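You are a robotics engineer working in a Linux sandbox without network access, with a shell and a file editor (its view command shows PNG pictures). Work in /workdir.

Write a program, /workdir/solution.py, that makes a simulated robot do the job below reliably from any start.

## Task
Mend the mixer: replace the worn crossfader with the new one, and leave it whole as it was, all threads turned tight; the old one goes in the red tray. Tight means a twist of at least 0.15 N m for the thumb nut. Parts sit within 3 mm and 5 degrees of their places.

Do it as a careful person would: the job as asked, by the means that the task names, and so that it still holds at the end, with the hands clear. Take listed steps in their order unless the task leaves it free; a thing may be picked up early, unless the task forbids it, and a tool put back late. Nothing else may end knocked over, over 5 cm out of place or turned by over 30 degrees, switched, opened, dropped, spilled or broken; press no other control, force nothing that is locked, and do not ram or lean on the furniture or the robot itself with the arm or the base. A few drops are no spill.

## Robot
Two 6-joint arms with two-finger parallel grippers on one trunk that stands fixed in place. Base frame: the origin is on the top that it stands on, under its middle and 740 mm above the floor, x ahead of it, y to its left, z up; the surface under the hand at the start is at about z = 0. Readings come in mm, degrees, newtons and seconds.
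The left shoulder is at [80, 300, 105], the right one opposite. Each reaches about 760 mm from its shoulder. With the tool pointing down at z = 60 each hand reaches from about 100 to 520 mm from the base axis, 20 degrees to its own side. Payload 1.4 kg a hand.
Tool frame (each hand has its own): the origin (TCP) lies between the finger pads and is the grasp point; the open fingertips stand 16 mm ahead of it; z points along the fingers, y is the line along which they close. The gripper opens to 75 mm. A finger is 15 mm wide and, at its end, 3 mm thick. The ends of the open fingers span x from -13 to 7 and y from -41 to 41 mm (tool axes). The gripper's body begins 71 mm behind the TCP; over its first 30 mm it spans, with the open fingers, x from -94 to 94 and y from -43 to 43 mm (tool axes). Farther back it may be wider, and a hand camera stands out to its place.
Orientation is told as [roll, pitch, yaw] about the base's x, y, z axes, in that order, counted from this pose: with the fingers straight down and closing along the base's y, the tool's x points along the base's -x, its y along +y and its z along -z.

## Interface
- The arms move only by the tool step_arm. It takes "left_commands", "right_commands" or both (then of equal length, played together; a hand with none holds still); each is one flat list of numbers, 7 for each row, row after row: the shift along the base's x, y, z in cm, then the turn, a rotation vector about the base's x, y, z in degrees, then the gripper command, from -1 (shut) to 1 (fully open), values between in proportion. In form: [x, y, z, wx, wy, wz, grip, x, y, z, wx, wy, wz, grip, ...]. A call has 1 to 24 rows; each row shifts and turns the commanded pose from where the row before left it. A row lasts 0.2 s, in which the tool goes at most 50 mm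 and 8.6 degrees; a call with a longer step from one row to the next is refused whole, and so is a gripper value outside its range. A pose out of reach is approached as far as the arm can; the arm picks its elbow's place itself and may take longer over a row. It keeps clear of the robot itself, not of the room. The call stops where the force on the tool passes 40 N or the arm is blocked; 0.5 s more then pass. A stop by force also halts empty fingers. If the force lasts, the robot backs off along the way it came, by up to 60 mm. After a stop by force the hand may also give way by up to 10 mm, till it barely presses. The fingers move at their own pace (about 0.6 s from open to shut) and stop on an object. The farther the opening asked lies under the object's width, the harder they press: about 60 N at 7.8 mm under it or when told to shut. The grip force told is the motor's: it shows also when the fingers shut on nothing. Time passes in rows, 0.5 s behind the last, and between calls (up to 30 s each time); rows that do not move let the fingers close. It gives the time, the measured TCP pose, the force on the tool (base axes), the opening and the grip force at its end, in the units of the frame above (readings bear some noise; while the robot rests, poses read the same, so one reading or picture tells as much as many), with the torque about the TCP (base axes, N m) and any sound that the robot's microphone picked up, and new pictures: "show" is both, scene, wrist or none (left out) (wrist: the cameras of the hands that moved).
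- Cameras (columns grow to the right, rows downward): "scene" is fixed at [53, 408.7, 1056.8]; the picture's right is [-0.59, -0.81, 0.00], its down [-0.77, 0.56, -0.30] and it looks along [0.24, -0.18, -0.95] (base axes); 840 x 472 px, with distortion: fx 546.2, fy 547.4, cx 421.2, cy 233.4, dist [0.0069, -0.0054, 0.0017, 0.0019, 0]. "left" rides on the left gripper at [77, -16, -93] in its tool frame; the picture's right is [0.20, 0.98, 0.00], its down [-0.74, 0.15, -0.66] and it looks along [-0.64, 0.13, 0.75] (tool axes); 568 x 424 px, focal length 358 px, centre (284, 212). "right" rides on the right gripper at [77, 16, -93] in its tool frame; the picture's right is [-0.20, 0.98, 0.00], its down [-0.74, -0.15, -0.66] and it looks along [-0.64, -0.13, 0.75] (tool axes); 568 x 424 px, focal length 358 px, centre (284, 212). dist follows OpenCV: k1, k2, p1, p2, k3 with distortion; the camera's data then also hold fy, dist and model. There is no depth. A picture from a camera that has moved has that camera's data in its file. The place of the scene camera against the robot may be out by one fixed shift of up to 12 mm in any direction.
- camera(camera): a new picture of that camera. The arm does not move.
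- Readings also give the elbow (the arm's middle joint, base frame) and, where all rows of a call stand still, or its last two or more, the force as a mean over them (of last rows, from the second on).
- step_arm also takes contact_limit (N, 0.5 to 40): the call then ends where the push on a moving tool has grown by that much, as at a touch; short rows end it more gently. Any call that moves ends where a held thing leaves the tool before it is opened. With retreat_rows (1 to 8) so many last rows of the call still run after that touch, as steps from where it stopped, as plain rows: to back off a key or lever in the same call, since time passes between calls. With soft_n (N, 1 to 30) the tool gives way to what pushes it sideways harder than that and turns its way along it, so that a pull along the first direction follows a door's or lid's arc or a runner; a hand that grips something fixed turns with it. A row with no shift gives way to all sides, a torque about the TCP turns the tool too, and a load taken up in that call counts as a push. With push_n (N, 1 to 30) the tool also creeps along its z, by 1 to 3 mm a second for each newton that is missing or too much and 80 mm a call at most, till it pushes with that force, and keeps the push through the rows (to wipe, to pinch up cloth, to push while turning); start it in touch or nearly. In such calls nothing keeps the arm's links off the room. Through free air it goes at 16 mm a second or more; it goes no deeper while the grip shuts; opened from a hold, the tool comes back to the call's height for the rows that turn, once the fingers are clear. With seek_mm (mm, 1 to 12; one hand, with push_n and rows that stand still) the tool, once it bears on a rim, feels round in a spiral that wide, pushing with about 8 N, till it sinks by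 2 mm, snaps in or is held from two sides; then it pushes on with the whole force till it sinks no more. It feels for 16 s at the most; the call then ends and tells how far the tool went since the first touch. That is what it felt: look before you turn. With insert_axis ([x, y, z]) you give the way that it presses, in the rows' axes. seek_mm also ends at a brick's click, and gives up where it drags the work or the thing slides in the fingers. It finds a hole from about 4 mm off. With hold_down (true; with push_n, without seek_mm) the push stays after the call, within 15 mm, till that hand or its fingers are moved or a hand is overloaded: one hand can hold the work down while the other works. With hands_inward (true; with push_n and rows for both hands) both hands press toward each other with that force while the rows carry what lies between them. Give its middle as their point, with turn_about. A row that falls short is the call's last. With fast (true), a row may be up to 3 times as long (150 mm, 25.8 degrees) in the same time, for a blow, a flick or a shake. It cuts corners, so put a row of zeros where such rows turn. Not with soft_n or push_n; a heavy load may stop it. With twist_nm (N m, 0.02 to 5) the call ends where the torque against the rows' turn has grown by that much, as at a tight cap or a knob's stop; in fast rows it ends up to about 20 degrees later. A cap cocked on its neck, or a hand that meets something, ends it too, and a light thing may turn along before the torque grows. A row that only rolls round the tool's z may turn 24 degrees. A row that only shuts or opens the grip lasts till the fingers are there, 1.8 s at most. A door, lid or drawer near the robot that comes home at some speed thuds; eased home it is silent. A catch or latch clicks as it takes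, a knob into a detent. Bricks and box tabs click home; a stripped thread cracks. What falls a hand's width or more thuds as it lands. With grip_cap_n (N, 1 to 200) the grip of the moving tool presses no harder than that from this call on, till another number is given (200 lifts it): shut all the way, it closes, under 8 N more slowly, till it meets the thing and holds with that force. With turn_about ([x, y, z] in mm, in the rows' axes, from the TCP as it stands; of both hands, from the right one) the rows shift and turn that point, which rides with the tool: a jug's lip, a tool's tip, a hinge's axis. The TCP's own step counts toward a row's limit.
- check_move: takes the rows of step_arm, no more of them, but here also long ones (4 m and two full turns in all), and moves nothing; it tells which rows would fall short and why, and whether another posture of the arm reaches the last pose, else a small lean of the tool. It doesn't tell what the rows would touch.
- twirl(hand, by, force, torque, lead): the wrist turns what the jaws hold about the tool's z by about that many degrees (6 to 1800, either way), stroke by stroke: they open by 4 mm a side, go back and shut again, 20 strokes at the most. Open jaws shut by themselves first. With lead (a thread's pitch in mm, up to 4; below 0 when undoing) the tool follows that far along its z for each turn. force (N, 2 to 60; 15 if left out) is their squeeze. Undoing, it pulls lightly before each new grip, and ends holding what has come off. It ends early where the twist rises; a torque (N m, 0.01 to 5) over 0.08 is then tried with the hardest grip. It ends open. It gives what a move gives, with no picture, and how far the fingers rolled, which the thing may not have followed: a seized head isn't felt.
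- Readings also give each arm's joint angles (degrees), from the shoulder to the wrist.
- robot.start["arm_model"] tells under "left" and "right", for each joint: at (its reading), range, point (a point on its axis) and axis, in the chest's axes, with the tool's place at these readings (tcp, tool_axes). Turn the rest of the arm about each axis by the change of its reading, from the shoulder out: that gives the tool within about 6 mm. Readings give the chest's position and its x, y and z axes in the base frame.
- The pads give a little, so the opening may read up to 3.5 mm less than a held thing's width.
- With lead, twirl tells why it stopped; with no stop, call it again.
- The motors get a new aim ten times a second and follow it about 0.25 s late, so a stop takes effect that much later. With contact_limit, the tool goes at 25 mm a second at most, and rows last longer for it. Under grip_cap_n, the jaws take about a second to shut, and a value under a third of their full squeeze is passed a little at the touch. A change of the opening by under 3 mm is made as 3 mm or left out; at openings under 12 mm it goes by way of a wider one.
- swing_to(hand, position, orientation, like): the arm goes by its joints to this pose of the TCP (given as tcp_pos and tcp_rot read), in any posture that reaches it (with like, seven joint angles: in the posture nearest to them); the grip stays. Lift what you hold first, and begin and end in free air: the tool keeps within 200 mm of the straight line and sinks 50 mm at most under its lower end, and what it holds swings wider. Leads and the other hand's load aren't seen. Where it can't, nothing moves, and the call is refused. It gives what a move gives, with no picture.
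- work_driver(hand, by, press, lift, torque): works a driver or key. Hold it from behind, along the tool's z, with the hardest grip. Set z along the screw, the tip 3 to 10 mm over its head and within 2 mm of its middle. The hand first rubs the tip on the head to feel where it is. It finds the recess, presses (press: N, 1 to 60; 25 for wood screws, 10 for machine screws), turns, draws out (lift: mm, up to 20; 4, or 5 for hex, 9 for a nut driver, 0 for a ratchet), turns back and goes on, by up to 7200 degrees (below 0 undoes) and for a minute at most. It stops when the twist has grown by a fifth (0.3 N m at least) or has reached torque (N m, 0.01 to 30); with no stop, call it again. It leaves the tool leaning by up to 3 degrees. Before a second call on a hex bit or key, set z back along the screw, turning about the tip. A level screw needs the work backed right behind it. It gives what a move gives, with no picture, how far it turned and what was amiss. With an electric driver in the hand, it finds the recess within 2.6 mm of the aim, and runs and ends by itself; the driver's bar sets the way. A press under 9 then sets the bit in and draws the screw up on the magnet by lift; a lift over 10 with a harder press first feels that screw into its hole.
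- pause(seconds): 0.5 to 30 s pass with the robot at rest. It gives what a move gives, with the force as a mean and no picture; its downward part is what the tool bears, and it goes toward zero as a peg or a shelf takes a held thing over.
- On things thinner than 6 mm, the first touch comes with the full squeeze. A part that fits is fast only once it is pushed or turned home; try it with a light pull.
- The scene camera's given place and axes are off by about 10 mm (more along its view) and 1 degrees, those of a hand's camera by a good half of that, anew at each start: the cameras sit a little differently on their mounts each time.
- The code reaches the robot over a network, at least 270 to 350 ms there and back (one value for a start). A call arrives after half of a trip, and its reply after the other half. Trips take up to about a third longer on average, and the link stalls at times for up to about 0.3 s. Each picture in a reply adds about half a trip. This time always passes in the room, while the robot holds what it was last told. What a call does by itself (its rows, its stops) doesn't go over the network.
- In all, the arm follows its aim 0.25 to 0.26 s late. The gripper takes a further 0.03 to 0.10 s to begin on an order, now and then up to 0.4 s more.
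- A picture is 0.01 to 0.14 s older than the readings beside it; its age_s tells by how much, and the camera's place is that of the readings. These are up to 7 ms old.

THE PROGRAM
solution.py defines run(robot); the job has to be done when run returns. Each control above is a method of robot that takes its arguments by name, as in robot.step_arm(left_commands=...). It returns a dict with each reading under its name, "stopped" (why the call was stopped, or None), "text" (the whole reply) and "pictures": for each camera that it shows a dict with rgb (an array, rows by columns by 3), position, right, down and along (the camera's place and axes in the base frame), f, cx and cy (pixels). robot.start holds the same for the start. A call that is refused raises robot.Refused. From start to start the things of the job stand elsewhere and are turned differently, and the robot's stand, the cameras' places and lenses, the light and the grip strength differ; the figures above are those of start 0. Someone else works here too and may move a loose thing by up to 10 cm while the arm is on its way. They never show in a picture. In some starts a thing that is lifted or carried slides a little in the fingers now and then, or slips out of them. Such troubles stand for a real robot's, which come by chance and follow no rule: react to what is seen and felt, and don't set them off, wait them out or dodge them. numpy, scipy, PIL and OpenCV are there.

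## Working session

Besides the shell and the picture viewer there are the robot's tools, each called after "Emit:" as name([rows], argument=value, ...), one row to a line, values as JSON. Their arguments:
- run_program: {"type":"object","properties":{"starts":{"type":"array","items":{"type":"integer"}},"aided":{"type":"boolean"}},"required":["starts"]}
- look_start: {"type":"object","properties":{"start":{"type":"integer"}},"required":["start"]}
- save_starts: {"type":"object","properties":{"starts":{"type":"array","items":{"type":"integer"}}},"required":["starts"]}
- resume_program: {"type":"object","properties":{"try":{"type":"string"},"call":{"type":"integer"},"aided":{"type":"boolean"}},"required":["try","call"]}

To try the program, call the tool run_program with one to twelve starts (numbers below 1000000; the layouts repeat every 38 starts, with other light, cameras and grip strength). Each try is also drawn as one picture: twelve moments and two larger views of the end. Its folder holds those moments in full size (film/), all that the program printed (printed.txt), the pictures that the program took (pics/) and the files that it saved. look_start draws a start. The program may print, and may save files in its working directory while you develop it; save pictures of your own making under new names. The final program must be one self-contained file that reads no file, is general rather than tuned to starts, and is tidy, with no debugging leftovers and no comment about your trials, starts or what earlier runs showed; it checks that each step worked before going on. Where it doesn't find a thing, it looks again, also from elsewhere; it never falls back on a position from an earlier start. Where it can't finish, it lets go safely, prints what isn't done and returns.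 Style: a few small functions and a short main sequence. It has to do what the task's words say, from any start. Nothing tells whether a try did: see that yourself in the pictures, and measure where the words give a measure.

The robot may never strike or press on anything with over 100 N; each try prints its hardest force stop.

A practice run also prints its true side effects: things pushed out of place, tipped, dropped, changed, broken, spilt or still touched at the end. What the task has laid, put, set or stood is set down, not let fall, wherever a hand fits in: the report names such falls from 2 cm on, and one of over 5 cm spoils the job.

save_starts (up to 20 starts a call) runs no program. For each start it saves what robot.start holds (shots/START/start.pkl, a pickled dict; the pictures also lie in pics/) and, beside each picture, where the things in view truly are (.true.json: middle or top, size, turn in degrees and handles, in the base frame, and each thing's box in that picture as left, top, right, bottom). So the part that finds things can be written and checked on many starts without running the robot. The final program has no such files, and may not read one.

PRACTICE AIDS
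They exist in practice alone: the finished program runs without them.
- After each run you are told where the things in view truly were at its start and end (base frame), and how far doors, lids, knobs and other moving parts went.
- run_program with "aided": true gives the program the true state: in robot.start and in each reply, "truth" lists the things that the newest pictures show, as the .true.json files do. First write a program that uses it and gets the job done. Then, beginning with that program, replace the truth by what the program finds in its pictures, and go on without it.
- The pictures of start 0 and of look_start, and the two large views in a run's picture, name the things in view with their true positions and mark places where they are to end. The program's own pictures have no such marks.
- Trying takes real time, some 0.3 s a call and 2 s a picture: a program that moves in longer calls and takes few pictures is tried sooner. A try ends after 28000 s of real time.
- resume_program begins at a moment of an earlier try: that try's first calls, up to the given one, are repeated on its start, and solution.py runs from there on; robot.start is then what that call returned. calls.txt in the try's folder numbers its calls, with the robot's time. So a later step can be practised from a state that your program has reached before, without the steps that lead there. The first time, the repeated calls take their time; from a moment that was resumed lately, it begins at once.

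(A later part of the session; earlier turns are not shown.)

```bash
cd /workdir && ls && wc -l src/* && ls tries | tail -20
```

```text
build.sh
dev
log.txt
pics
runs
shots
solution.py
src
start0
tmp
   74 src/10_geometry.py
  141 src/20_shapes.py
  279 src/30_vision.py
  166 src/40_arm.py
  331 src/50_things.py
   80 src/55_bench.py
  441 src/60_hand.py
  264 src/70_job.py
  111 src/80_main.py
 1887 totalls: cannot access 'tries': No such file or directory
```

```bash
cd /workdir && cat src/60_hand.py
```

```text
# ---------------------------------------------------------------- taking and setting down

HOVER = 60
CLOSE, NEAR, ROUGH = ((3, 3, 1, 1.5), 8), ((5, 4, 2, 4), 20), ((15, 10, 3, 4), 44)


def hand_points(gap):
    """Points on the outside of the hand and wrist, in the tool's frame; the first four are its tips."""
    fingers_side = np.linspace([(x, gap / 2 + 3, 16) for x in (-6.5, 6.8)], [(x, gap / 2 + 25, -66) for x in (-78, 6.8)], 5)
    body = [(side * x, y, -71) for side in (-1, 1) for x, y in ((94, 14), (94, 43), (63, 43), (32, 43))]
    wrist = [(100, 35, -115), (-85, 35, -170), (0, 35, -170), (-44, 35, -250)]
    side = np.r_[fingers_side.reshape(-1, 3), body, wrist]
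    return np.stack([side, side * (1, -1, 1)], 1).reshape(-1, 3)


class Hand:
    """Plans grips and routes for one arm, measures things with its camera and knows what it holds."""

    def __init__(self, arm, bench, mixer):
        self.arm, self.bench, self.mixer = arm, bench, mixer
        self.held = self.grip = self.as_taken = self.in_hand = self.helper = None
        self.barred, self.shunned, self.vain_looks = [], [], 0

    def place_of(self, thing):
        if thing is self.held:
            return self.arm.tool @ self.in_hand
        return self.mixer.place @ pose(z=thing.raised) @ thing.seat if thing in self.mixer.parts else thing.place

    def seats(self, thing):
        return Site(np.array([thing.seat @ pose(yaw=turn) for turn in thing.turns]), 0, self.mixer)

    def spots(self, thing, rest=UPRIGHT, skipped=None):
        """The places on the mat for a thing; those in the room that the face plate will need count less."""
        plate = self.mixer.plate
        site = self.bench.spots(thing, rest, self.arm.base, apply(self.mixer.place, (0, -75, 0)), skipped)
        kept = thing is not plate and plate in self.mixer.parts and self.best(plate, self.spots(plate, skipped=thing))
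        if kept:
            site.bonus[:] -= np.interp(outside(apply(site.places, thing.points), kept[1], plate.size).min(-1), (25, 50), (40, 0))
        return site

    def site_of(self, thing):
        if thing in self.mixer.parts:
            return Site(thing.seat[None], 0, self.mixer)
        host = self.bench.under(thing)
        place = inv(host.place) @ thing.place if host else thing.place if thing.askew else thing.levelled
        return Site(place[None], 0, host)

    def tools(self, thing, site, grip):
        """The hand's poses for a grip at a site's places; for a nut on its stud, all through a stroke."""
        turns = np.linspace(0, -grip.stroke, 4) if site.host is self.mixer and grip.stroke else [0]
        places = site.host.levelled @ site.places if site.host else site.places
        return np.array([places @ pose(yaw=turn) @ grip.pose for turn in turns])

    def rate(self, thing, site, grip):
        """How well the hand can hold a thing with this grip at a site's places; -inf where it can't."""
        tools = self.tools(thing, site, grip)
        slack = [self.arm.slack(pose(z=lift) @ tools) for lift in (0, 20, 45, 75)]
        reach = np.min([*slack[0], *slack[1], slack[2][0] + 4 if site.host else slack[1][0]], 0) - 2
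        usable = (reach > 0) & (tools[0, :, 2, 2] < -0.66)
        for barred in self.barred:
            usable &= norm(apply(tools[[0, -1]], np.eye(3) * 100) - apply(barred, np.eye(3) * 100), axis=-1).max((0, 2)) > 15
        points = apply(tools[:, usable], hand_points(grip.opening))
        comfort = np.minimum(self.bench.comfort(points, [thing, site.host]), 2 * self.bench.room(points[..., 16:, :], [thing]) - 8)
        comfort = np.where(points[..., 4:, 2].min(-1) < 6, -1, comfort + 3 * (grip.play < Grip.play))
        crowding = np.interp(self.bench.room(points, self.bench.things), (0, 70), (25, 0))
        if not site.host:
            crowding += np.interp(self.bench.least(self.bench.open, points), (-20, 50), (25, 0))
        scores = np.full(len(usable), -np.inf)
        scores[usable] = np.where(comfort > 0, comfort - crowding, -np.inf).min(0)
        scores += np.interp(reach, (0, 5, 25), (0, 15, 18)) + np.clip(slack[2][0], -6, 0) + np.clip(slack[3][0], -3, 3) + site.bonus - 0.25 * grip.lean
        scores -= 8 * sum(norm(tools[0, :, :2, 3] - point, axis=-1) < 70 for point in self.shunned)
        if site.host is self.mixer:
            scores -= 0.06 * norm(apply(tools, [(-130, 0, 0)])[..., 0, :2] - self.mixer.place[:2, 3], axis=-1).mean(0)
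        return scores

    def cramping(self, thing, grip):
        """What it costs that the mixer hides a loose small part from the camera, or that its fittings are near the fingers."""
        place = inv(self.mixer.place) @ thing.place
        place[2, 3] += 61 * (self.bench.under(thing) is self.mixer) - apply(place, thing.points)[:, 2].min()
        sight = np.linspace(apply(place, thing.points).mean(0), (place @ grip.pose @ self.arm.mount)[:3, 3], 30)
        points = apply(place @ grip.pose, hand_points(grip.opening))
        room = self.mixer.off_fittings(np.linspace(points[:4], points[4:8], 5))
        hidden = outside(sight, UPRIGHT, (220, 300, 60)).min() < 0
        return np.inf if hidden or room < 1 else np.interp(room, (1, 8), (15, 0))

    def ease(self, thing, grip):
        """How well the hand can take a thing from where it is."""
        score = self.rate(thing, self.site_of(thing), grip)[0] - grip.cost
        return score - self.cramping(thing, grip) if score > -np.inf and thing.small and thing in self.bench.things else score

    def before(self, thing, site, later):
        """A site whose places also count by how well the thing can go on from them to a later one."""
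        site, later = site.thinned(3000), later.thinned(1500)
        bonus = np.full(len(site.places), -np.inf)
        for grip in thing.grips_at(site.places[0]) if len(bonus) else ():
            onward = self.rate(thing, later, grip).max(initial=-np.inf) if grip.lean < 40 and grip.cost < 25 else -np.inf
            if onward > -np.inf:
                bonus = np.maximum(bonus, onward + self.rate(thing, site, grip))
        return Site(site.places[bonus > -np.inf], bonus[bonus > -np.inf], None)

    def best(self, thing, site):
        """The grip and the place of a site that suit each other best, or None."""
        if thing is self.held:
            ways = [(0, self.grip)]
        else:
            ways = [(self.ease(thing, grip), grip) for grip in site.grips or thing.grips_at(self.place_of(thing))]
        best, limit = (-np.inf, None), 46 + np.max(site.bonus, initial=-99)
        for score, grip in sorted(ways, key=lambda way: -way[0]):
            if score + limit - 0.25 * grip.lean > best[0] + 1 and len(site.places):
                scores = score + self.rate(thing, site, grip)
                best = max(best, (scores.max(), (grip, site.places[scores.argmax()])), key=lambda option: option[0])
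        return best[1]

    def gets_to(self, thing, site, grip):
        """Asks the robot whether its body is in the way of a grip, and bars the grip there if so."""
        tools = self.tools(thing, site, grip)[:, 0]
        if self.route(self.above(tools[0], HOVER), tools):
            return True
        self.barred.append(tools[[0, -1], None])
        return False

    def choose(self, thing, site):
        """The best grip and place that the arm gets to, or None."""
        for _ in range(50):
            choice = self.best(thing, site)
            if choice is None:
                return None
            grip, goal = choice[0], Site(choice[1][None], 0, site.host)
            if (thing is self.held or self.gets_to(thing, self.site_of(thing), grip)) and self.gets_to(thing, goal, grip):
                return choice
        return None

    def plan(self, thing, site):
        choice = self.choose(thing, site)
        if choice is None:
            raise Trouble(f"there is no way to move the {thing.name}")
        return choice

    def above(self, tool, height):
        """The pose that far over another, or as far over it as the arm reaches."""
        options = [pose(z=lift) @ tool for lift in np.arange(height, 0, -5)]
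        return next((option for option in options if self.arm.slack(option) > 2), tool)

    def climb(self, tool, points, height):
        """Two poses that lift the points over a height: straight up, then by the shoulder."""
        top = high = self.above(tool, height - apply(tool, points)[:, 2].min())
        for lift in range(2, 30, 2):
            if apply(high, points)[:, 2].min() < height - 2:
                high = self.arm.tool_at(self.arm.posture(top) - (0, lift, 0, 0, 0, 0))
        return [top, high]

    def route(self, goal, onward=()):
        """The best way to a pose, over everything on the bench, that the robot's body allows; or None."""
        arm, routes = self.arm, []
        load = apply(self.in_hand, self.held.points) if self.held else np.zeros((1, 3))
        points = np.r_[hand_points(arm.opening), load]
        for height in (108, 145):
            first, last = self.climb(arm.tool, points, height), self.climb(goal, points, height)[::-1]
            swings = arm.posture([arm.tool, goal])[:, 0]
            for radius, roll in ((None, 0), (230, 0), (175, 0), (170, 20), (170, -20), (120, 0)):
                stops = first + [arm.lookout(swing, radius) @ pose(yaw=roll) for swing in swings if radius] + last
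                path = np.array([stops[0]] + [step for a, b in zip(stops, stops[1:]) for step in arm.swept(a, b)])
                off_arm = norm(apply(inv(arm.base) @ path, load)[..., :2], axis=-1).min(-1) - 60
                comfort = np.minimum(self.bench.comfort(apply(path, points)), off_arm)
                routes.append((comfort.min() + comfort.mean() - 0.1 * len(path), [*path, goal]))
        ranked = sorted(routes, key=lambda route: -route[0])
        return next((path for _, path in ranked if arm.reaches(path, onward)), None)

    def get_free(self):
        """Takes a joint off its end, and the hand so far off the robot's body that it can rise."""
        self.arm.free_joints()
        here, points = self.arm.tool, hand_points(self.arm.opening)
        rings = [[pose(*shift) @ here for shift in circle(0, 0, 8, across, 8)] for across in (30, 60, 90)]
        options = [here] + [tool for ring in rings for tool in sorted(ring, key=lambda tool: -self.bench.room(apply(tool, points)))]
        free = next((tool for tool in options if self.arm.slack(tool) > 0 and self.arm.reaches([tool], [self.above(tool, 100)])), here)
        if free is not here:
            self.arm.follow([free], pace=8)

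    def travel(self, goal):
        """Goes to a pose, and ends with a picture; where the arm falls short, it plans anew from there."""
        for tries_left in (2, 1, 0):
            path = self.route(goal)
            if path is None:
                raise Trouble("the robot's body is in the way")
            try:
                return self.arm.follow(path, look=True, settle=True)
            except Trouble:
                if self.arm.hitch is not FELL_SHORT or not tries_left:
                    raise
                self.get_free()

    @property
    def resting(self):
        return not self.held and norm(self.arm.tool - self.arm.lookout(0)) < 15

    def rest(self):
        if not self.resting:
            self.travel(self.arm.lookout(0))

    def surroundings(self, skipped, sought=False):
        """The shapes and places of the things that may hide a thing; what it lies on only counts while it is sought."""
        host = skipped in self.bench.things and not sought and self.bench.under(skipped)
        things = [thing for thing in [*self.bench.things, self.held] if thing not in (None, skipped, host)]
        return [(thing.shape, self.place_of(thing)) for thing in things]

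    def track(self, thing, scope=CLOSE, least=0.2):
        """Measures a loose thing, or the mixer around a part's seat, close to where it was; a small thing keeps its level."""
        subject, centre = (thing, UPRIGHT) if thing in self.bench.things else (self.mixer, thing.seat)
        doubt = np.multiply(scope[0], (1, 0.03 if subject.small else 1, 1, 1))
        place, score = measure(self.arm.view(), subject, subject.place, doubt, self.surroundings(subject), scope[1], centre)
        if score > least:
            subject.place = place
        return score > least

    def may_lie(self, thing, place):
        """Whether a thing can be at a place. A small part is not mistaken for another one, or for a rib or a knob."""
        points, others = apply(place, thing.points), [other for other in self.bench.things if other is not thing]
        moved = np.inf if thing.lost else norm((place - thing.place)[:2, 3])
        if thing.small:
            x, y, z = apply(inv(self.mixer.place), points.mean(0))
            twins = [other for other in others + self.mixer.parts if other.small]
            if any(norm((place - self.place_of(twin))[:2, 3]) < (14 if thing.lost else min(moved, 38)) for twin in twins):
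                return False
            if abs(x) < 110 and abs(y) < 150:
                return 50 < z < 88 and (thing.lost or moved < 15)
        on_mat = abs(points[:, 2].min()) < 30 and self.bench.least(self.bench.mat, points[:, None]).max() > 0
        return moved < 25 + thing.size.max() or on_mat or any(other.distance(points).min() < 10 for other in others)

    def proof_needed(self, thing, place):
        """The score that a sighting needs. A lost part has to show clearly at first, most of all on the glossy mixer."""
        if not self.may_lie(thing, place):
            return np.inf
        if not (thing.lost and thing.small) or norm(apply(place, thing.points).mean(0) - thing.middle) < 15:
            return 0.2
        looks, scores = ((12, 24), (0.45, 0.27)) if place[2, 3] > 40 else ((0, 5), (0.36, 0.22))
        return np.interp(self.vain_looks, looks, scores)

    def refresh(self, view):
        """Measures anew all that shows in a view, so that none of it is taken for a lost part."""
        for thing in self.bench.things:
            if not thing.lost and view.inside(view.pixels(apply(thing.place, thing.points))).any():
                place, score = home_in(view, thing, thing.place, self.surroundings(thing))
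                thing.place = place if score else thing.place

    def locate(self, thing, from_here=True):
        """Finds a loose thing again, from here or else from elsewhere."""
        old = thing.place
        for count, view in enumerate(self.views_of(old[:3, 3], from_here)):
            thing.lost |= count > 2 and thing.seat is not None
            if thing.lost and thing.small:
                self.refresh(view)
            place = find([view], thing, self.surroundings(thing, thing.lost), partial(self.proof_needed, thing))
            if place is not None:
                turns = thing.turns if abs(place[2, 2]) > 0.9 else [0]
                thing.place = min((place @ pose(yaw=turn) for turn in turns), key=lambda new: norm(new[:3, :3] - old[:3, :3]))
                return
            self.vain_looks += 1
        raise Trouble(f"the {thing.name} is not to be seen")

    def views_of(self, point, from_here):
        """Views from here, from around a point, and then from all round the arm's foot."""
        if from_here:
            yield self.arm.view()
        self.arm.opening = self.arm.opening if self.held else 75
        swing, radius = self.arm.bearing(point)
        around = [(np.degrees(aside / radius), radius - nearer) for nearer, aside in ((110, 0), (170, 60), (170, -60), (50, 70), (50, -70))]
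        for turn, reach in around + [(side * turn, reach) for side in (1, -1) for turn in (30, 65, 100) for reach in (120, 270)]:
            lookout = self.arm.lookout(swing + turn, np.clip(reach, 120, 290))
            clear = self.bench.least(self.bench.open, apply(lookout, hand_points(75))) > 0
            path = (clear or reach <= 120 or (turn, reach) in around) and self.route(lookout)
            if path:
                self.arm.follow(path, look=True, settle=True)
                yield self.arm.view()

    def inspect(self):
        """Measures how the held thing sits in the fingers, whose shadow hides what is printed on it."""
        view, shape = self.arm.view(), (self.held.body or self.held.shape).at(self.as_taken)
        others = view.hand + self.surroundings(self.held)
        for search, least in ((0, 0.4), (30, 0.5)):
            place, quality = fit(view, shape, self.arm.tool, self.held.slip, others, search, 100)
            if quality > least:
                self.in_hand = inv(self.arm.tool) @ place @ self.as_taken
                return

    def deepen(self, depth):
        """Takes note that the held thing hangs that much lower than it seemed to, on the same line of sight."""
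        sight = self.in_hand[:3, 3] - self.arm.mount[:3, 3]
        self.as_taken = self.in_hand = pose(*sight * depth / -(self.arm.tool[2, :3] @ sight)) @ self.in_hand

    def confirm(self, thing):
        """Measures a loose thing or a part's seat anew; tells whether it is about where it was."""
        subject = thing if thing in self.bench.things else self.mixer
        old, tool = subject.place, self.arm.tool
        if subject is not self.mixer or not self.track(thing, ROUGH, 0.35):
            self.locate(subject)
        change = step_between(old, subject.place)
        return norm(change[:2]) < 20 and norm(change[3:]) < 15 and norm(self.arm.tool - tool) < 2

    def hover(self, thing, tool, height=HOVER):
        """Brings the hand over a pose on a thing; tells whether the thing is about where it was."""
        self.travel(self.above(self.place_of(thing) @ tool, height))
        return self.confirm(thing)

    def reaches_for(self, thing, site):
        """Brings the open hand over a thing that is to go to a site; tells whether the thing lies as it was thought to."""
        self.grip = self.plan(thing, site)[0]
        self.arm.opening = self.grip.opening
        return self.hover(thing, self.grip.pose) and (not thing.lost or self.ease(thing, self.grip) > -np.inf)

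    def approach(self, thing, site):
        if not any(self.reaches_for(thing, site) for _ in range(4)):
            raise Trouble(f"the {thing.name} is never where it was")
        return self.grip

    def feel_level(self, thing, grip):
        """Touches the mat on both sides of a small thing, to learn how far from the camera it was seen.

        The hand is never quite level, so one finger touches a little early.
        """
        sight = apply(thing.place, (0, 0, 10)) - (self.arm.tool @ self.arm.mount)[:3, 3]
        self.arm.follow([pose(z=18) @ thing.place @ grip], settle=True, pace=12)
        if not self.push(-5, 70, lambda lag: lag > 8):
            raise Trouble(f"there is nothing under the {thing.name}")
        level = apply(self.arm.tool, hand_points(self.arm.opening)[:4])[:, 2].min() - 1.3
        thing.place = pose(*sight * (level - thing.level) / sight[2]) @ thing.place
        self.arm.relax(-6)

    def close_in(self, thing, grip, height=25):
        """Brings the open fingers around a thing, from a height, till they get no closer."""
        misses = [np.inf]
        for back in (height, 0, 0, 0, 0):
            self.arm.follow([self.place_of(thing) @ grip @ pose(z=-back)], look=True, settle=True, pace=12)
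            if not self.track(thing, NEAR if back else CLOSE):
                raise Trouble(f"the {thing.name} is not where it was")
            miss = step_between(self.arm.tool, self.place_of(thing) @ grip)
            misses.append(norm(miss[:3]))
            if (misses[-1] < 1.3 and norm(miss[3:]) < 2) or (len(misses) > 3 and misses[-1] > 0.8 * misses[-2]):
                break
        if misses[-1] > 4:
            raise Trouble(f"the fingers do not get around the {thing.name}")

    def shut(self, thing, grip):
        """Shuts the fingers, which square the thing up and centre it between them."""
        offset = to_twist(inv(self.arm.tool) @ self.place_of(thing) @ grip.pose)
        self.grip, self.as_taken = grip, to_pose(offset * (1, 0, 1, 0, 1, 0)) @ inv(grip.pose)
        self.arm.set_opening(0, grip_cap_n=200)
        if not self.grips_it():
            raise Trouble(f"the fingers missed the {thing.name}")

    def grips_it(self):
        gap = self.arm.read("finger_gap")
        return self.arm.opening == 0 and gap > 4 and abs(gap - self.grip.width) < self.grip.leeway

    def hold(self, thing):
        (self.mixer.parts if thing in self.mixer.parts else self.bench.things).remove(thing)
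        self.held, self.in_hand, thing.lost, self.vain_looks = thing, self.as_taken, False, 0

    def pick_up(self, thing, site):
        self.take(thing, self.approach(thing, site))

    def take(self, thing, grip):
        if thing.small:
            self.feel_level(thing, grip.pose)
        self.close_in(thing, grip.pose, 8 if thing.small else 25)
        self.shut(thing, grip)
        self.hold(thing)
        self.arm.follow([self.above(self.arm.tool, 45 + thing.sag)], pace=10)

    def push(self, step, most, done):
        """Moves the aim up or down in steps, with the hand kept straight, till done(lag); tells if so."""
        arm, start = self.arm, self.arm.tool
        for aim in np.arange(step, np.sign(step) * (most + 1), step):
            ran = arm.play([np.r_[0, 0, step, np.clip(0.8 * step_between(arm.tool, start)[3:], -1, 1)]])
            if done(0 if arm.hitch is FELL_SHORT else abs(aim - (arm.tool[2, 3] - start[2, 3]))):
                return True
            if not ran:
                raise Trouble(arm.hitch)
        return False

    def let_go(self, seated=False):
        """Opens the fingers, rises and takes a picture."""
        if self.held:
            self.held.place = self.place_of(self.held)
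            (self.mixer.parts if seated else self.bench.things).append(self.held)
            self.held = None
        if self.arm.opening == 0:
            self.arm.set_opening(max(self.grip.width, self.arm.read("finger_gap")) + self.grip.play)
        self.arm.follow([self.above(self.arm.tool, 50)], look=True, pace=12)

    def carry(self, site):
        """Brings the held thing over the best of a site's places, and gives that place."""
        for _ in range(4):
            place, old = self.plan(self.held, site)[1], site.frame
            self.travel(self.above(old @ place @ inv(self.in_hand), 50))
            self.inspect()
            if not site.host or self.held is self.mixer.plate or self.confirm(self.held if site.host is self.mixer else site.host):
                return place
        raise Trouble(f"the {site.host.name} is never where it was")

    def lower(self):
        """Lets the held thing down till something bears it, lets go, and looks how it lies."""
        thing = self.held
        if not self.push(-5, 160, lambda lag: lag > 8 + thing.sag):
            raise Trouble(f"there is nothing under the {thing.name}")
        self.arm.relax(3 + thing.sag)
        self.let_go()
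        thing.place = pose(z=thing.level) @ thing.levelled
        self.locate(thing)

    def set_down(self, site):
        place = self.carry(site)
        self.arm.follow([self.above(site.frame @ place @ inv(self.in_hand), 18 + self.held.sag)], settle=True, pace=12)
        self.lower()

    def put_aside(self):
        """Sets the held thing down on the mat, or right here if the arm gets to no free place."""
        self.held.place = self.place_of(self.held)
        site = self.spots(self.held, self.held.rest)
        if self.choose(self.held, site):
            return self.set_down(site)
        self.lower()

    def distrust(self, thing):
        """Makes the last grip dearer, and those that close along the same line, and the place of the hand."""
        self.shunned.append(self.arm.tool[:2, 3])
        for grip in [*thing.grips, *thing.side_grips, *thing.rescue_grips] if self.grip else ():
            grip.cost += 3 * (grip is self.grip) + 3 * (abs(grip.pose[:3, 1] @ self.grip.pose[:3, 1]) > 0.9)

    def recover(self, thing):
        """Gets clear after a step went wrong; puts down what the fingers hold, or else looks for it from elsewhere."""
        self.arm.relax()
        self.get_free()
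        if self.held and self.grips_it():
            self.arm.follow([self.above(self.arm.tool, 30)], pace=8)
            return self.put_aside()
        thing.lost |= thing is self.held
        self.let_go()
        if thing in self.bench.things:
            self.locate(thing, from_here=False)
```

```bash
cd /workdir && cat src/70_job.py src/80_main.py
```

```text
# ---------------------------------------------------------------- the steps of the job

THREAD, PITCH, CLEAR = 6.2, 1, 4


def face_handily(hand, thing, tipped):
    """Of the like poses of a thing that is upside down, takes the one from which it is tipped best."""
    site, turns = hand.site_of(thing), np.array([pose(yaw=turn) for turn in thing.turns])
    site = site._replace(places=site.places @ turns)
    ways = [grip for grip in thing.side_grips if (tipped @ grip.pose)[2, 2] < -0.66]
    thing.place = thing.place @ turns[np.max([hand.rate(thing, site, grip) for grip in ways], 0).argmax()]


def ways_to_stand(hand, thing):
    """Pairs of a hand and a site: to roll a part one face on toward upright, or else to lay it handier for that."""
    goal, rest = hand.spots(thing, rolled(thing.size, 0 if stands(thing.place) else thing.short, on_end(thing.place))), thing.rest
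    goal = goal if thing.small else hand.before(thing, goal, hand.seats(thing))
    if thing.place[2, 2] < -0.9:
        side, tipped = rolled(thing.size, 90), rolled(thing.size, 90 + thing.short)
        lying = hand.before(thing, hand.spots(thing, side), goal)
        goal = lying._replace(places=lying.places @ inv(side) @ tipped)
        face_handily(hand, thing, tipped)
    yield hand, goal
    handy = hand.before(thing, hand.spots(thing, rest), goal)
    yield from ((hand, handy), (hand.helper, goal), (hand.helper, handy))
    yield hand.helper, hand.helper.spots(thing, rest)
    for worker in (hand, hand.helper) if thing.small else ():
        yield worker, worker.spots(thing, rest).thinned(3000)._replace(grips=thing.rescue_grips)


def way_to_stand(hand, thing, eager):
    """The first way that gives an easy grip; an eager hand takes any grip."""
    best, enough = (-np.inf, None), -np.inf if eager else 12
    for rank, (worker, site) in enumerate(ways_to_stand(hand, thing)):
        if worker.best(thing, site):
            worker.helper.rest()
            choice = worker.choose(thing, site)
            score = min(worker.ease(thing, choice[0]), 15) - 3 * rank if choice else -np.inf
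            best = max(best, (score, (worker, site)), key=lambda way: way[0])
        if best[0] > enough - 3 * rank:
            break
    if best[1] is None:
        raise Trouble(f"there is no way to move the {thing.name}")
    return best[1]


def stand_up(hand, part):
    """Sees to it that a loose part stands on the mat, where the hand can take it to its seat."""
    moved = False
    for _ in range(10):
        if stands(part.place) and not (part.askew or hand.bench.under(part)) and hand.choose(part, hand.seats(part)):
            return hand.helper.rest()
        worker, site = way_to_stand(hand, part, eager=moved)
        worker.helper.rest()
        if worker.reaches_for(part, site):
            worker.take(part, worker.grip)
            worker.set_down(site)
            moved = True
    raise Trouble(f"the {part.name} does not stand")


def pull_out(hand, part, site):
    """Pulls a cap or the crossfader out of its seat and sets it down."""
    grip = hand.approach(part, site)
    hand.close_in(part, grip.pose)
    hand.shut(part, grip)
    start = hand.arm.tool[2, 3]
    if not (hand.push(8, 88, lambda lag: hand.arm.tool[2, 3] > start + 12) and hand.grips_it()):
        raise Trouble(f"the {part.name} does not come off")
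    hand.hold(part)
    hand.set_down(site)


def pull_off(hand, part):
    if part in hand.mixer.parts:
        pull_out(hand, part, hand.spots(part))
    stand_up(hand, part)


def stroke(start, end, lead=0):
    """The steps of the screw motion from one pose to another, with a rise along the thread added."""
    share = expm(logm(end @ inv(start)).real / 18)
    path = [pose(z=lead * k / 18) @ np.linalg.matrix_power(share, k) @ start for k in range(19)]
    return steps_along(path)


def stroke_ends(hand, nut, grip):
    """Finds the aims for the clockwise and the other end of a stroke, and leaves the hand at the first."""
    far = pose(yaw=-grip.stroke) @ grip.pose
    hand.close_in(nut, grip.pose)
    near, hand.as_taken = hand.arm.aim, inv(grip.pose)
    if not any(hand.hover(nut, far, 30) for _ in range(3)):
        raise Trouble("the mixer is never where it was")
    hand.close_in(nut, far, 15)
    return hand.arm.aim, near


def unscrew(hand, nut):
    arm, site = hand.arm, hand.spots(nut)
    if nut in hand.mixer.parts:
        grip = hand.approach(nut, site)
        start, end = stroke_ends(hand, nut, grip)
        for count in range(1, 14 * 360 // grip.stroke):
            arm.opening, lead = 0, min(PITCH * grip.stroke / 360, THREAD - nut.raised)
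            arm.run([STILL] + stroke(start, end, lead), grip_cap_n=200)
            nut.raised += lead
            if not hand.grips_it():
                raise Trouble(f"the fingers lost the {nut.name}")
            if nut.raised > THREAD - 0.01 and count % 2:
                if arm.rise(14) > 8:
                    break
                arm.rise(-14)
            arm.opening = grip.opening
            arm.run([STILL] + stroke(end, start))
        else:
            raise Trouble(f"the {nut.name} does not come off")
        hand.hold(nut)
        hand.set_down(site)
    stand_up(hand, nut)


def lift_off(hand, plate):
    site = hand.spots(plate)
    if plate in hand.mixer.parts:
        hand.pick_up(plate, site)
        hand.set_down(site)
    stand_up(hand, plate)


def align(hand, seat, heights):
    """Holds a part right over a seat, unless it already rests on something."""
    part, too_high = hand.held, 0
    for height in heights:
        hand.arm.follow([hand.mixer.place @ seat @ pose(z=height) @ inv(hand.in_hand)], look=True, settle=True, pace=12)
        hand.track(part, least=0.45 if part is hand.mixer.plate else 0.2)
        hand.inspect()
        miss = apply(inv(hand.mixer.place @ seat) @ hand.place_of(part), part.points) - part.points - (0, 0, part.entry)
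        too_high += miss[:, 2].min() > 1.5
        if (np.abs(miss[:, :2]).max() < 0.6 and np.abs(miss[:, 2]).max() < 2) or too_high > 1:
            return


def sinks(hand, seat, depth):
    """Lets the held part down, circling where it would first catch; tells whether it went in.

    The height at which a small part is caught tells better than a picture how low it hangs.
    """
    arm, part = hand.arm, hand.held
    spiral = [pose(yaw=45 * k) @ pose(3.5 * np.sin(np.pi * k / 20)) @ pose(yaw=-45 * k) for k in range(21)]
    arm.rise(-8, pace=2)
    arm.run(steps_along(spiral))
    arm.rise(4 - depth - part.sag, pace=3)
    left = apply(inv(hand.mixer.place @ seat) @ hand.place_of(part), part.points) - part.points
    x, y, height = left.mean(0)
    if height < part.entry - depth + 5 and np.ptp(left[:, 2]) < 10 and np.hypot(x, y) < 8:
        return True
    if part.small:
        hand.deepen(np.clip(height - (part.entry - CLEAR), -2, 5))
    arm.rise(4 + depth + part.sag)
    return False


def lower_into_seat(hand, part, depth):
    """Takes a part and lets it down onto its seat, trying a little aside where it catches."""
    site = hand.seats(part)
    hand.pick_up(part, site)
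    seat = hand.carry(site)
    align(hand, seat, [part.entry + 15])
    ahead = heading(inv(hand.mixer.place @ seat) @ hand.arm.tool)
    for aside, turn in [(0, 0)] * 2 + [(2.2, turn) for turn in (0, 180, 60, 240, 120, 300)] + [(4, 0), (4, 180)]:
        align(hand, seat @ pose(*apply(pose(yaw=ahead + turn), (aside, 0, 0))), [part.entry] * 4)
        if sinks(hand, seat, depth):
            return
    raise Trouble(f"the {part.name} does not go onto its seat")


def press_on(hand, part):
    """Presses a part home, after a new grip has let it settle straight on its seat."""
    arm = hand.arm
    stand_up(hand, part)
    arm.sounds = ""
    lower_into_seat(hand, part, part.entry - 1)
    for most in (45, 80):
        arm.relax(3)
        arm.set_opening(hand.grip.width + 8)
        arm.set_opening(0)
        if hand.push(-5, most, lambda lag: "snap" in arm.sounds):
            arm.relax()
            return hand.let_go(seated=True)
    raise Trouble(f"the {part.name} does not click home")


def lay_on(hand, plate):
    """The plate hides its seat, so the empty hand measures the seat first, from where it will hold the plate."""
    stand_up(hand, plate)
    grip = hand.plan(plate, hand.seats(plate))[0]
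    hand.arm.opening, grip.cost = grip.opening, grip.cost - 6
    if not any(hand.hover(hand.mixer, plate.seat @ grip.pose) for _ in range(3)):
        raise Trouble("the mixer is never where it was")
    for _ in range(2):
        hand.arm.follow([hand.mixer.place @ plate.seat @ pose(z=plate.entry) @ grip.pose], look=True, settle=True, pace=12)
        hand.track(hand.mixer, NEAR)
    lower_into_seat(hand, plate, plate.entry)
    hand.arm.relax(plate.sag)
    hand.let_go(seated=True)


def tighten(hand, idle):
    """Turns the gripped nut on in small steps; tells whether the twist rose well over 0.15 N m."""
    arm, credit = hand.arm, 0
    centre = (arm.tool @ inv(hand.grip.pose))[:3, 3]
    for _ in range(12):
        step = step_between(arm.tool, pose(*centre, yaw=-3) @ pose(*-centre) @ arm.tool)
        arm.run([step, STILL, STILL])
        credit += max(arm.read("torque")[2] - idle - 0.15, 0)
        if credit > 0.25:
            arm.run([-step])
            return True
    return False


def run_down(hand, nut, grip, idle):
    """Turns a nut on with a light grip till it meets resistance; idle gathers the twists read before that."""
    arm, (end, start) = hand.arm, stroke_ends(hand, nut, grip)
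    while nut.raised > -3:
        arm.run([STILL] + stroke(end, start))
        arm.opening, lead, before = 0, np.clip(nut.raised, 0, PITCH * grip.stroke / 360), arm.tool
        ran = arm.play([STILL] + stroke(start, end, -lead) + [STILL] * 2, grip_cap_n=25, twist_nm=0.2)
        nut.raised += PITCH * heading(arm.tool @ inv(before)) / 360
        if arm.read("finger_gap") < grip.width - 6:
            hand.hold(nut)
            raise Trouble(f"the {nut.name} is not on its stud")
        if not ran or arm.read("torque")[2] > np.median(idle) + 0.15:
            return True
        idle.append(arm.read("torque")[2])
        arm.opening = grip.opening
    return False


def screw_on(hand, nut):
    """Sets a nut on its stud and turns it tight; one that binds early or never does is taken off again."""
    if nut not in hand.mixer.parts:
        stand_up(hand, nut)
        lower_into_seat(hand, nut, nut.entry - THREAD)
        nut.raised = THREAD
        hand.let_go(seated=True)
    idle = [0.05]
    for _ in range(4):
        grip = hand.approach(nut, hand.seats(nut))
        if not run_down(hand, nut, grip, idle):
            break
        hand.shut(nut, grip)
        tight = tighten(hand, np.median(idle))
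        hand.let_go()
        if tight and nut.raised < 2:
            nut.raised = 0
            return
        if tight:
            break
    nut.raised = np.clip(nut.raised, 0, THREAD)
    unscrew(hand, nut)
    raise Trouble(f"the {nut.name} does not get tight")


# ---------------------------------------------------------------- the job

def discover(robot, arms, views, thing):
    """Finds a thing in the views so far, or else in more of them."""
    for swings in ((), (60, 20, 0), (100, -20, 0)):
        if swings:
            views += [view for arm in arms for view in arm.scan(swings)] + [scene_view(robot)]
        thing.place = find(views, thing)
        if thing.place is not None:
            return thing
    raise Trouble(f"the {thing.name} is not to be seen")


def scene_view(robot):
    return View(robot.camera(camera="scene")["pictures"]["scene"])


def survey(robot):
    """Looks round with all cameras; gives the hand that is to work, the tray and the new crossfader."""
    arms, views = [Arm(robot, "left"), Arm(robot, "right")], [View(robot.start["pictures"]["scene"])]
    for arm in arms:
        own = [arm.view(), *arm.scan((0, 80, 40))]
        arm.calibrate(own)
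        views += own
    views.append(scene_view(robot))
    mixer = discover(robot, arms, views, Mixer())
    plate = apply(mixer.place, (0, -90, 0))
    arm, idle = sorted(arms, key=lambda arm: arm.bearing(plate)[1])
    views += idle.scan([0]) + arm.scan((120, 155, -114, -76, -38))
    views.append(scene_view(robot))
    tray = discover(robot, arms, views, red_tray())
    fader = discover(robot, arms, views, crossfader("new crossfader", BLUE, BLUE))
    things = [mixer, tray, fader]
    hand, helper = (Hand(a, Bench(views, things, robot_parts(a, b)), mixer) for a, b in ((arm, idle), (idle, arm)))
    hand.helper, helper.helper = helper, hand
    swing, radius = arm.bearing(plate)
    hand.travel(arm.lookout(swing, np.clip(radius - 90, 120, 290)))
    hand.locate(mixer)
    return hand, tray, fader


def in_tray(part, tray):
    corners = apply(part.place, part.points) * (1, 1, 0) + (0, 0, tray.middle[2])
    return not (part.lost or part.askew) and tray.distance(corners).max() < 0


def scrap(hand, fader, tray):
    """Pulls the worn crossfader out and sets it down along the middle of the tray."""
    places = np.array([pose(x, 0, 4, yaw=yaw) for x in (-15, 0, 15) for yaw in range(0, 360, 15)])
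    bonus = 10 * np.abs(places[:, 0, 0]) - 0.3 * np.abs(places[:, 0, 3])
    if fader in hand.mixer.parts:
        pull_out(hand, fader, Site(places, bonus, tray))
    elif not in_tray(fader, tray):
        site = Site(places @ fader.rest, bonus, tray)
        hand.pick_up(fader, site)
        hand.set_down(site)
    if not in_tray(fader, tray):
        raise Trouble(f"the {fader.name} is not in the tray")


def steps_of_job(mixer, tray, new_fader):
    return [(stand_up, new_fader),
            *((pull_off, part) for part in mixer.caps),
            *((unscrew, part) for part in mixer.nuts),
            (lift_off, mixer.plate),
            (scrap, mixer.fader, tray),
            (press_on, new_fader),
            (lay_on, mixer.plate),
            *((screw_on, part) for part in mixer.nuts),
            *((press_on, part) for part in mixer.caps)]


def describe(step, part, *_):
    return f"{step.__name__.replace('_', ' ')} the {part.name}"


def works(action, *arguments):
    """Runs an action, and tells what went wrong if it did not work."""
    try:
        action(*arguments)
    except Trouble as trouble:
        print(f"Trouble: {trouble}.")
        return False
    return True


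def attempt(hand, step, part, *more):
    """Tries a step a few times, with the hands freed after each try that fails."""
    for _ in range(6):
        if works(step, hand, part, *more):
            return True
        worker = max(hand, hand.helper, key=lambda one: one.arm.reply["time"])
        worker.distrust(part)
        if not any(works(worker.recover, part) for _ in range(3)):
            return False
    return False


def run(robot):
    try:
        hand, tray, new_fader = survey(robot)
    except Trouble as trouble:
        return print(f"Nothing is done: {trouble}.")
    steps = steps_of_job(hand.mixer, tray, new_fader)
    while steps and attempt(hand, *steps[0]):
        steps.pop(0)
    works(hand.rest)
    works(hand.helper.rest)
    print(f"Not done: {', '.join(describe(*step) for step in steps)}." if steps else "The mixer is mended.")
```

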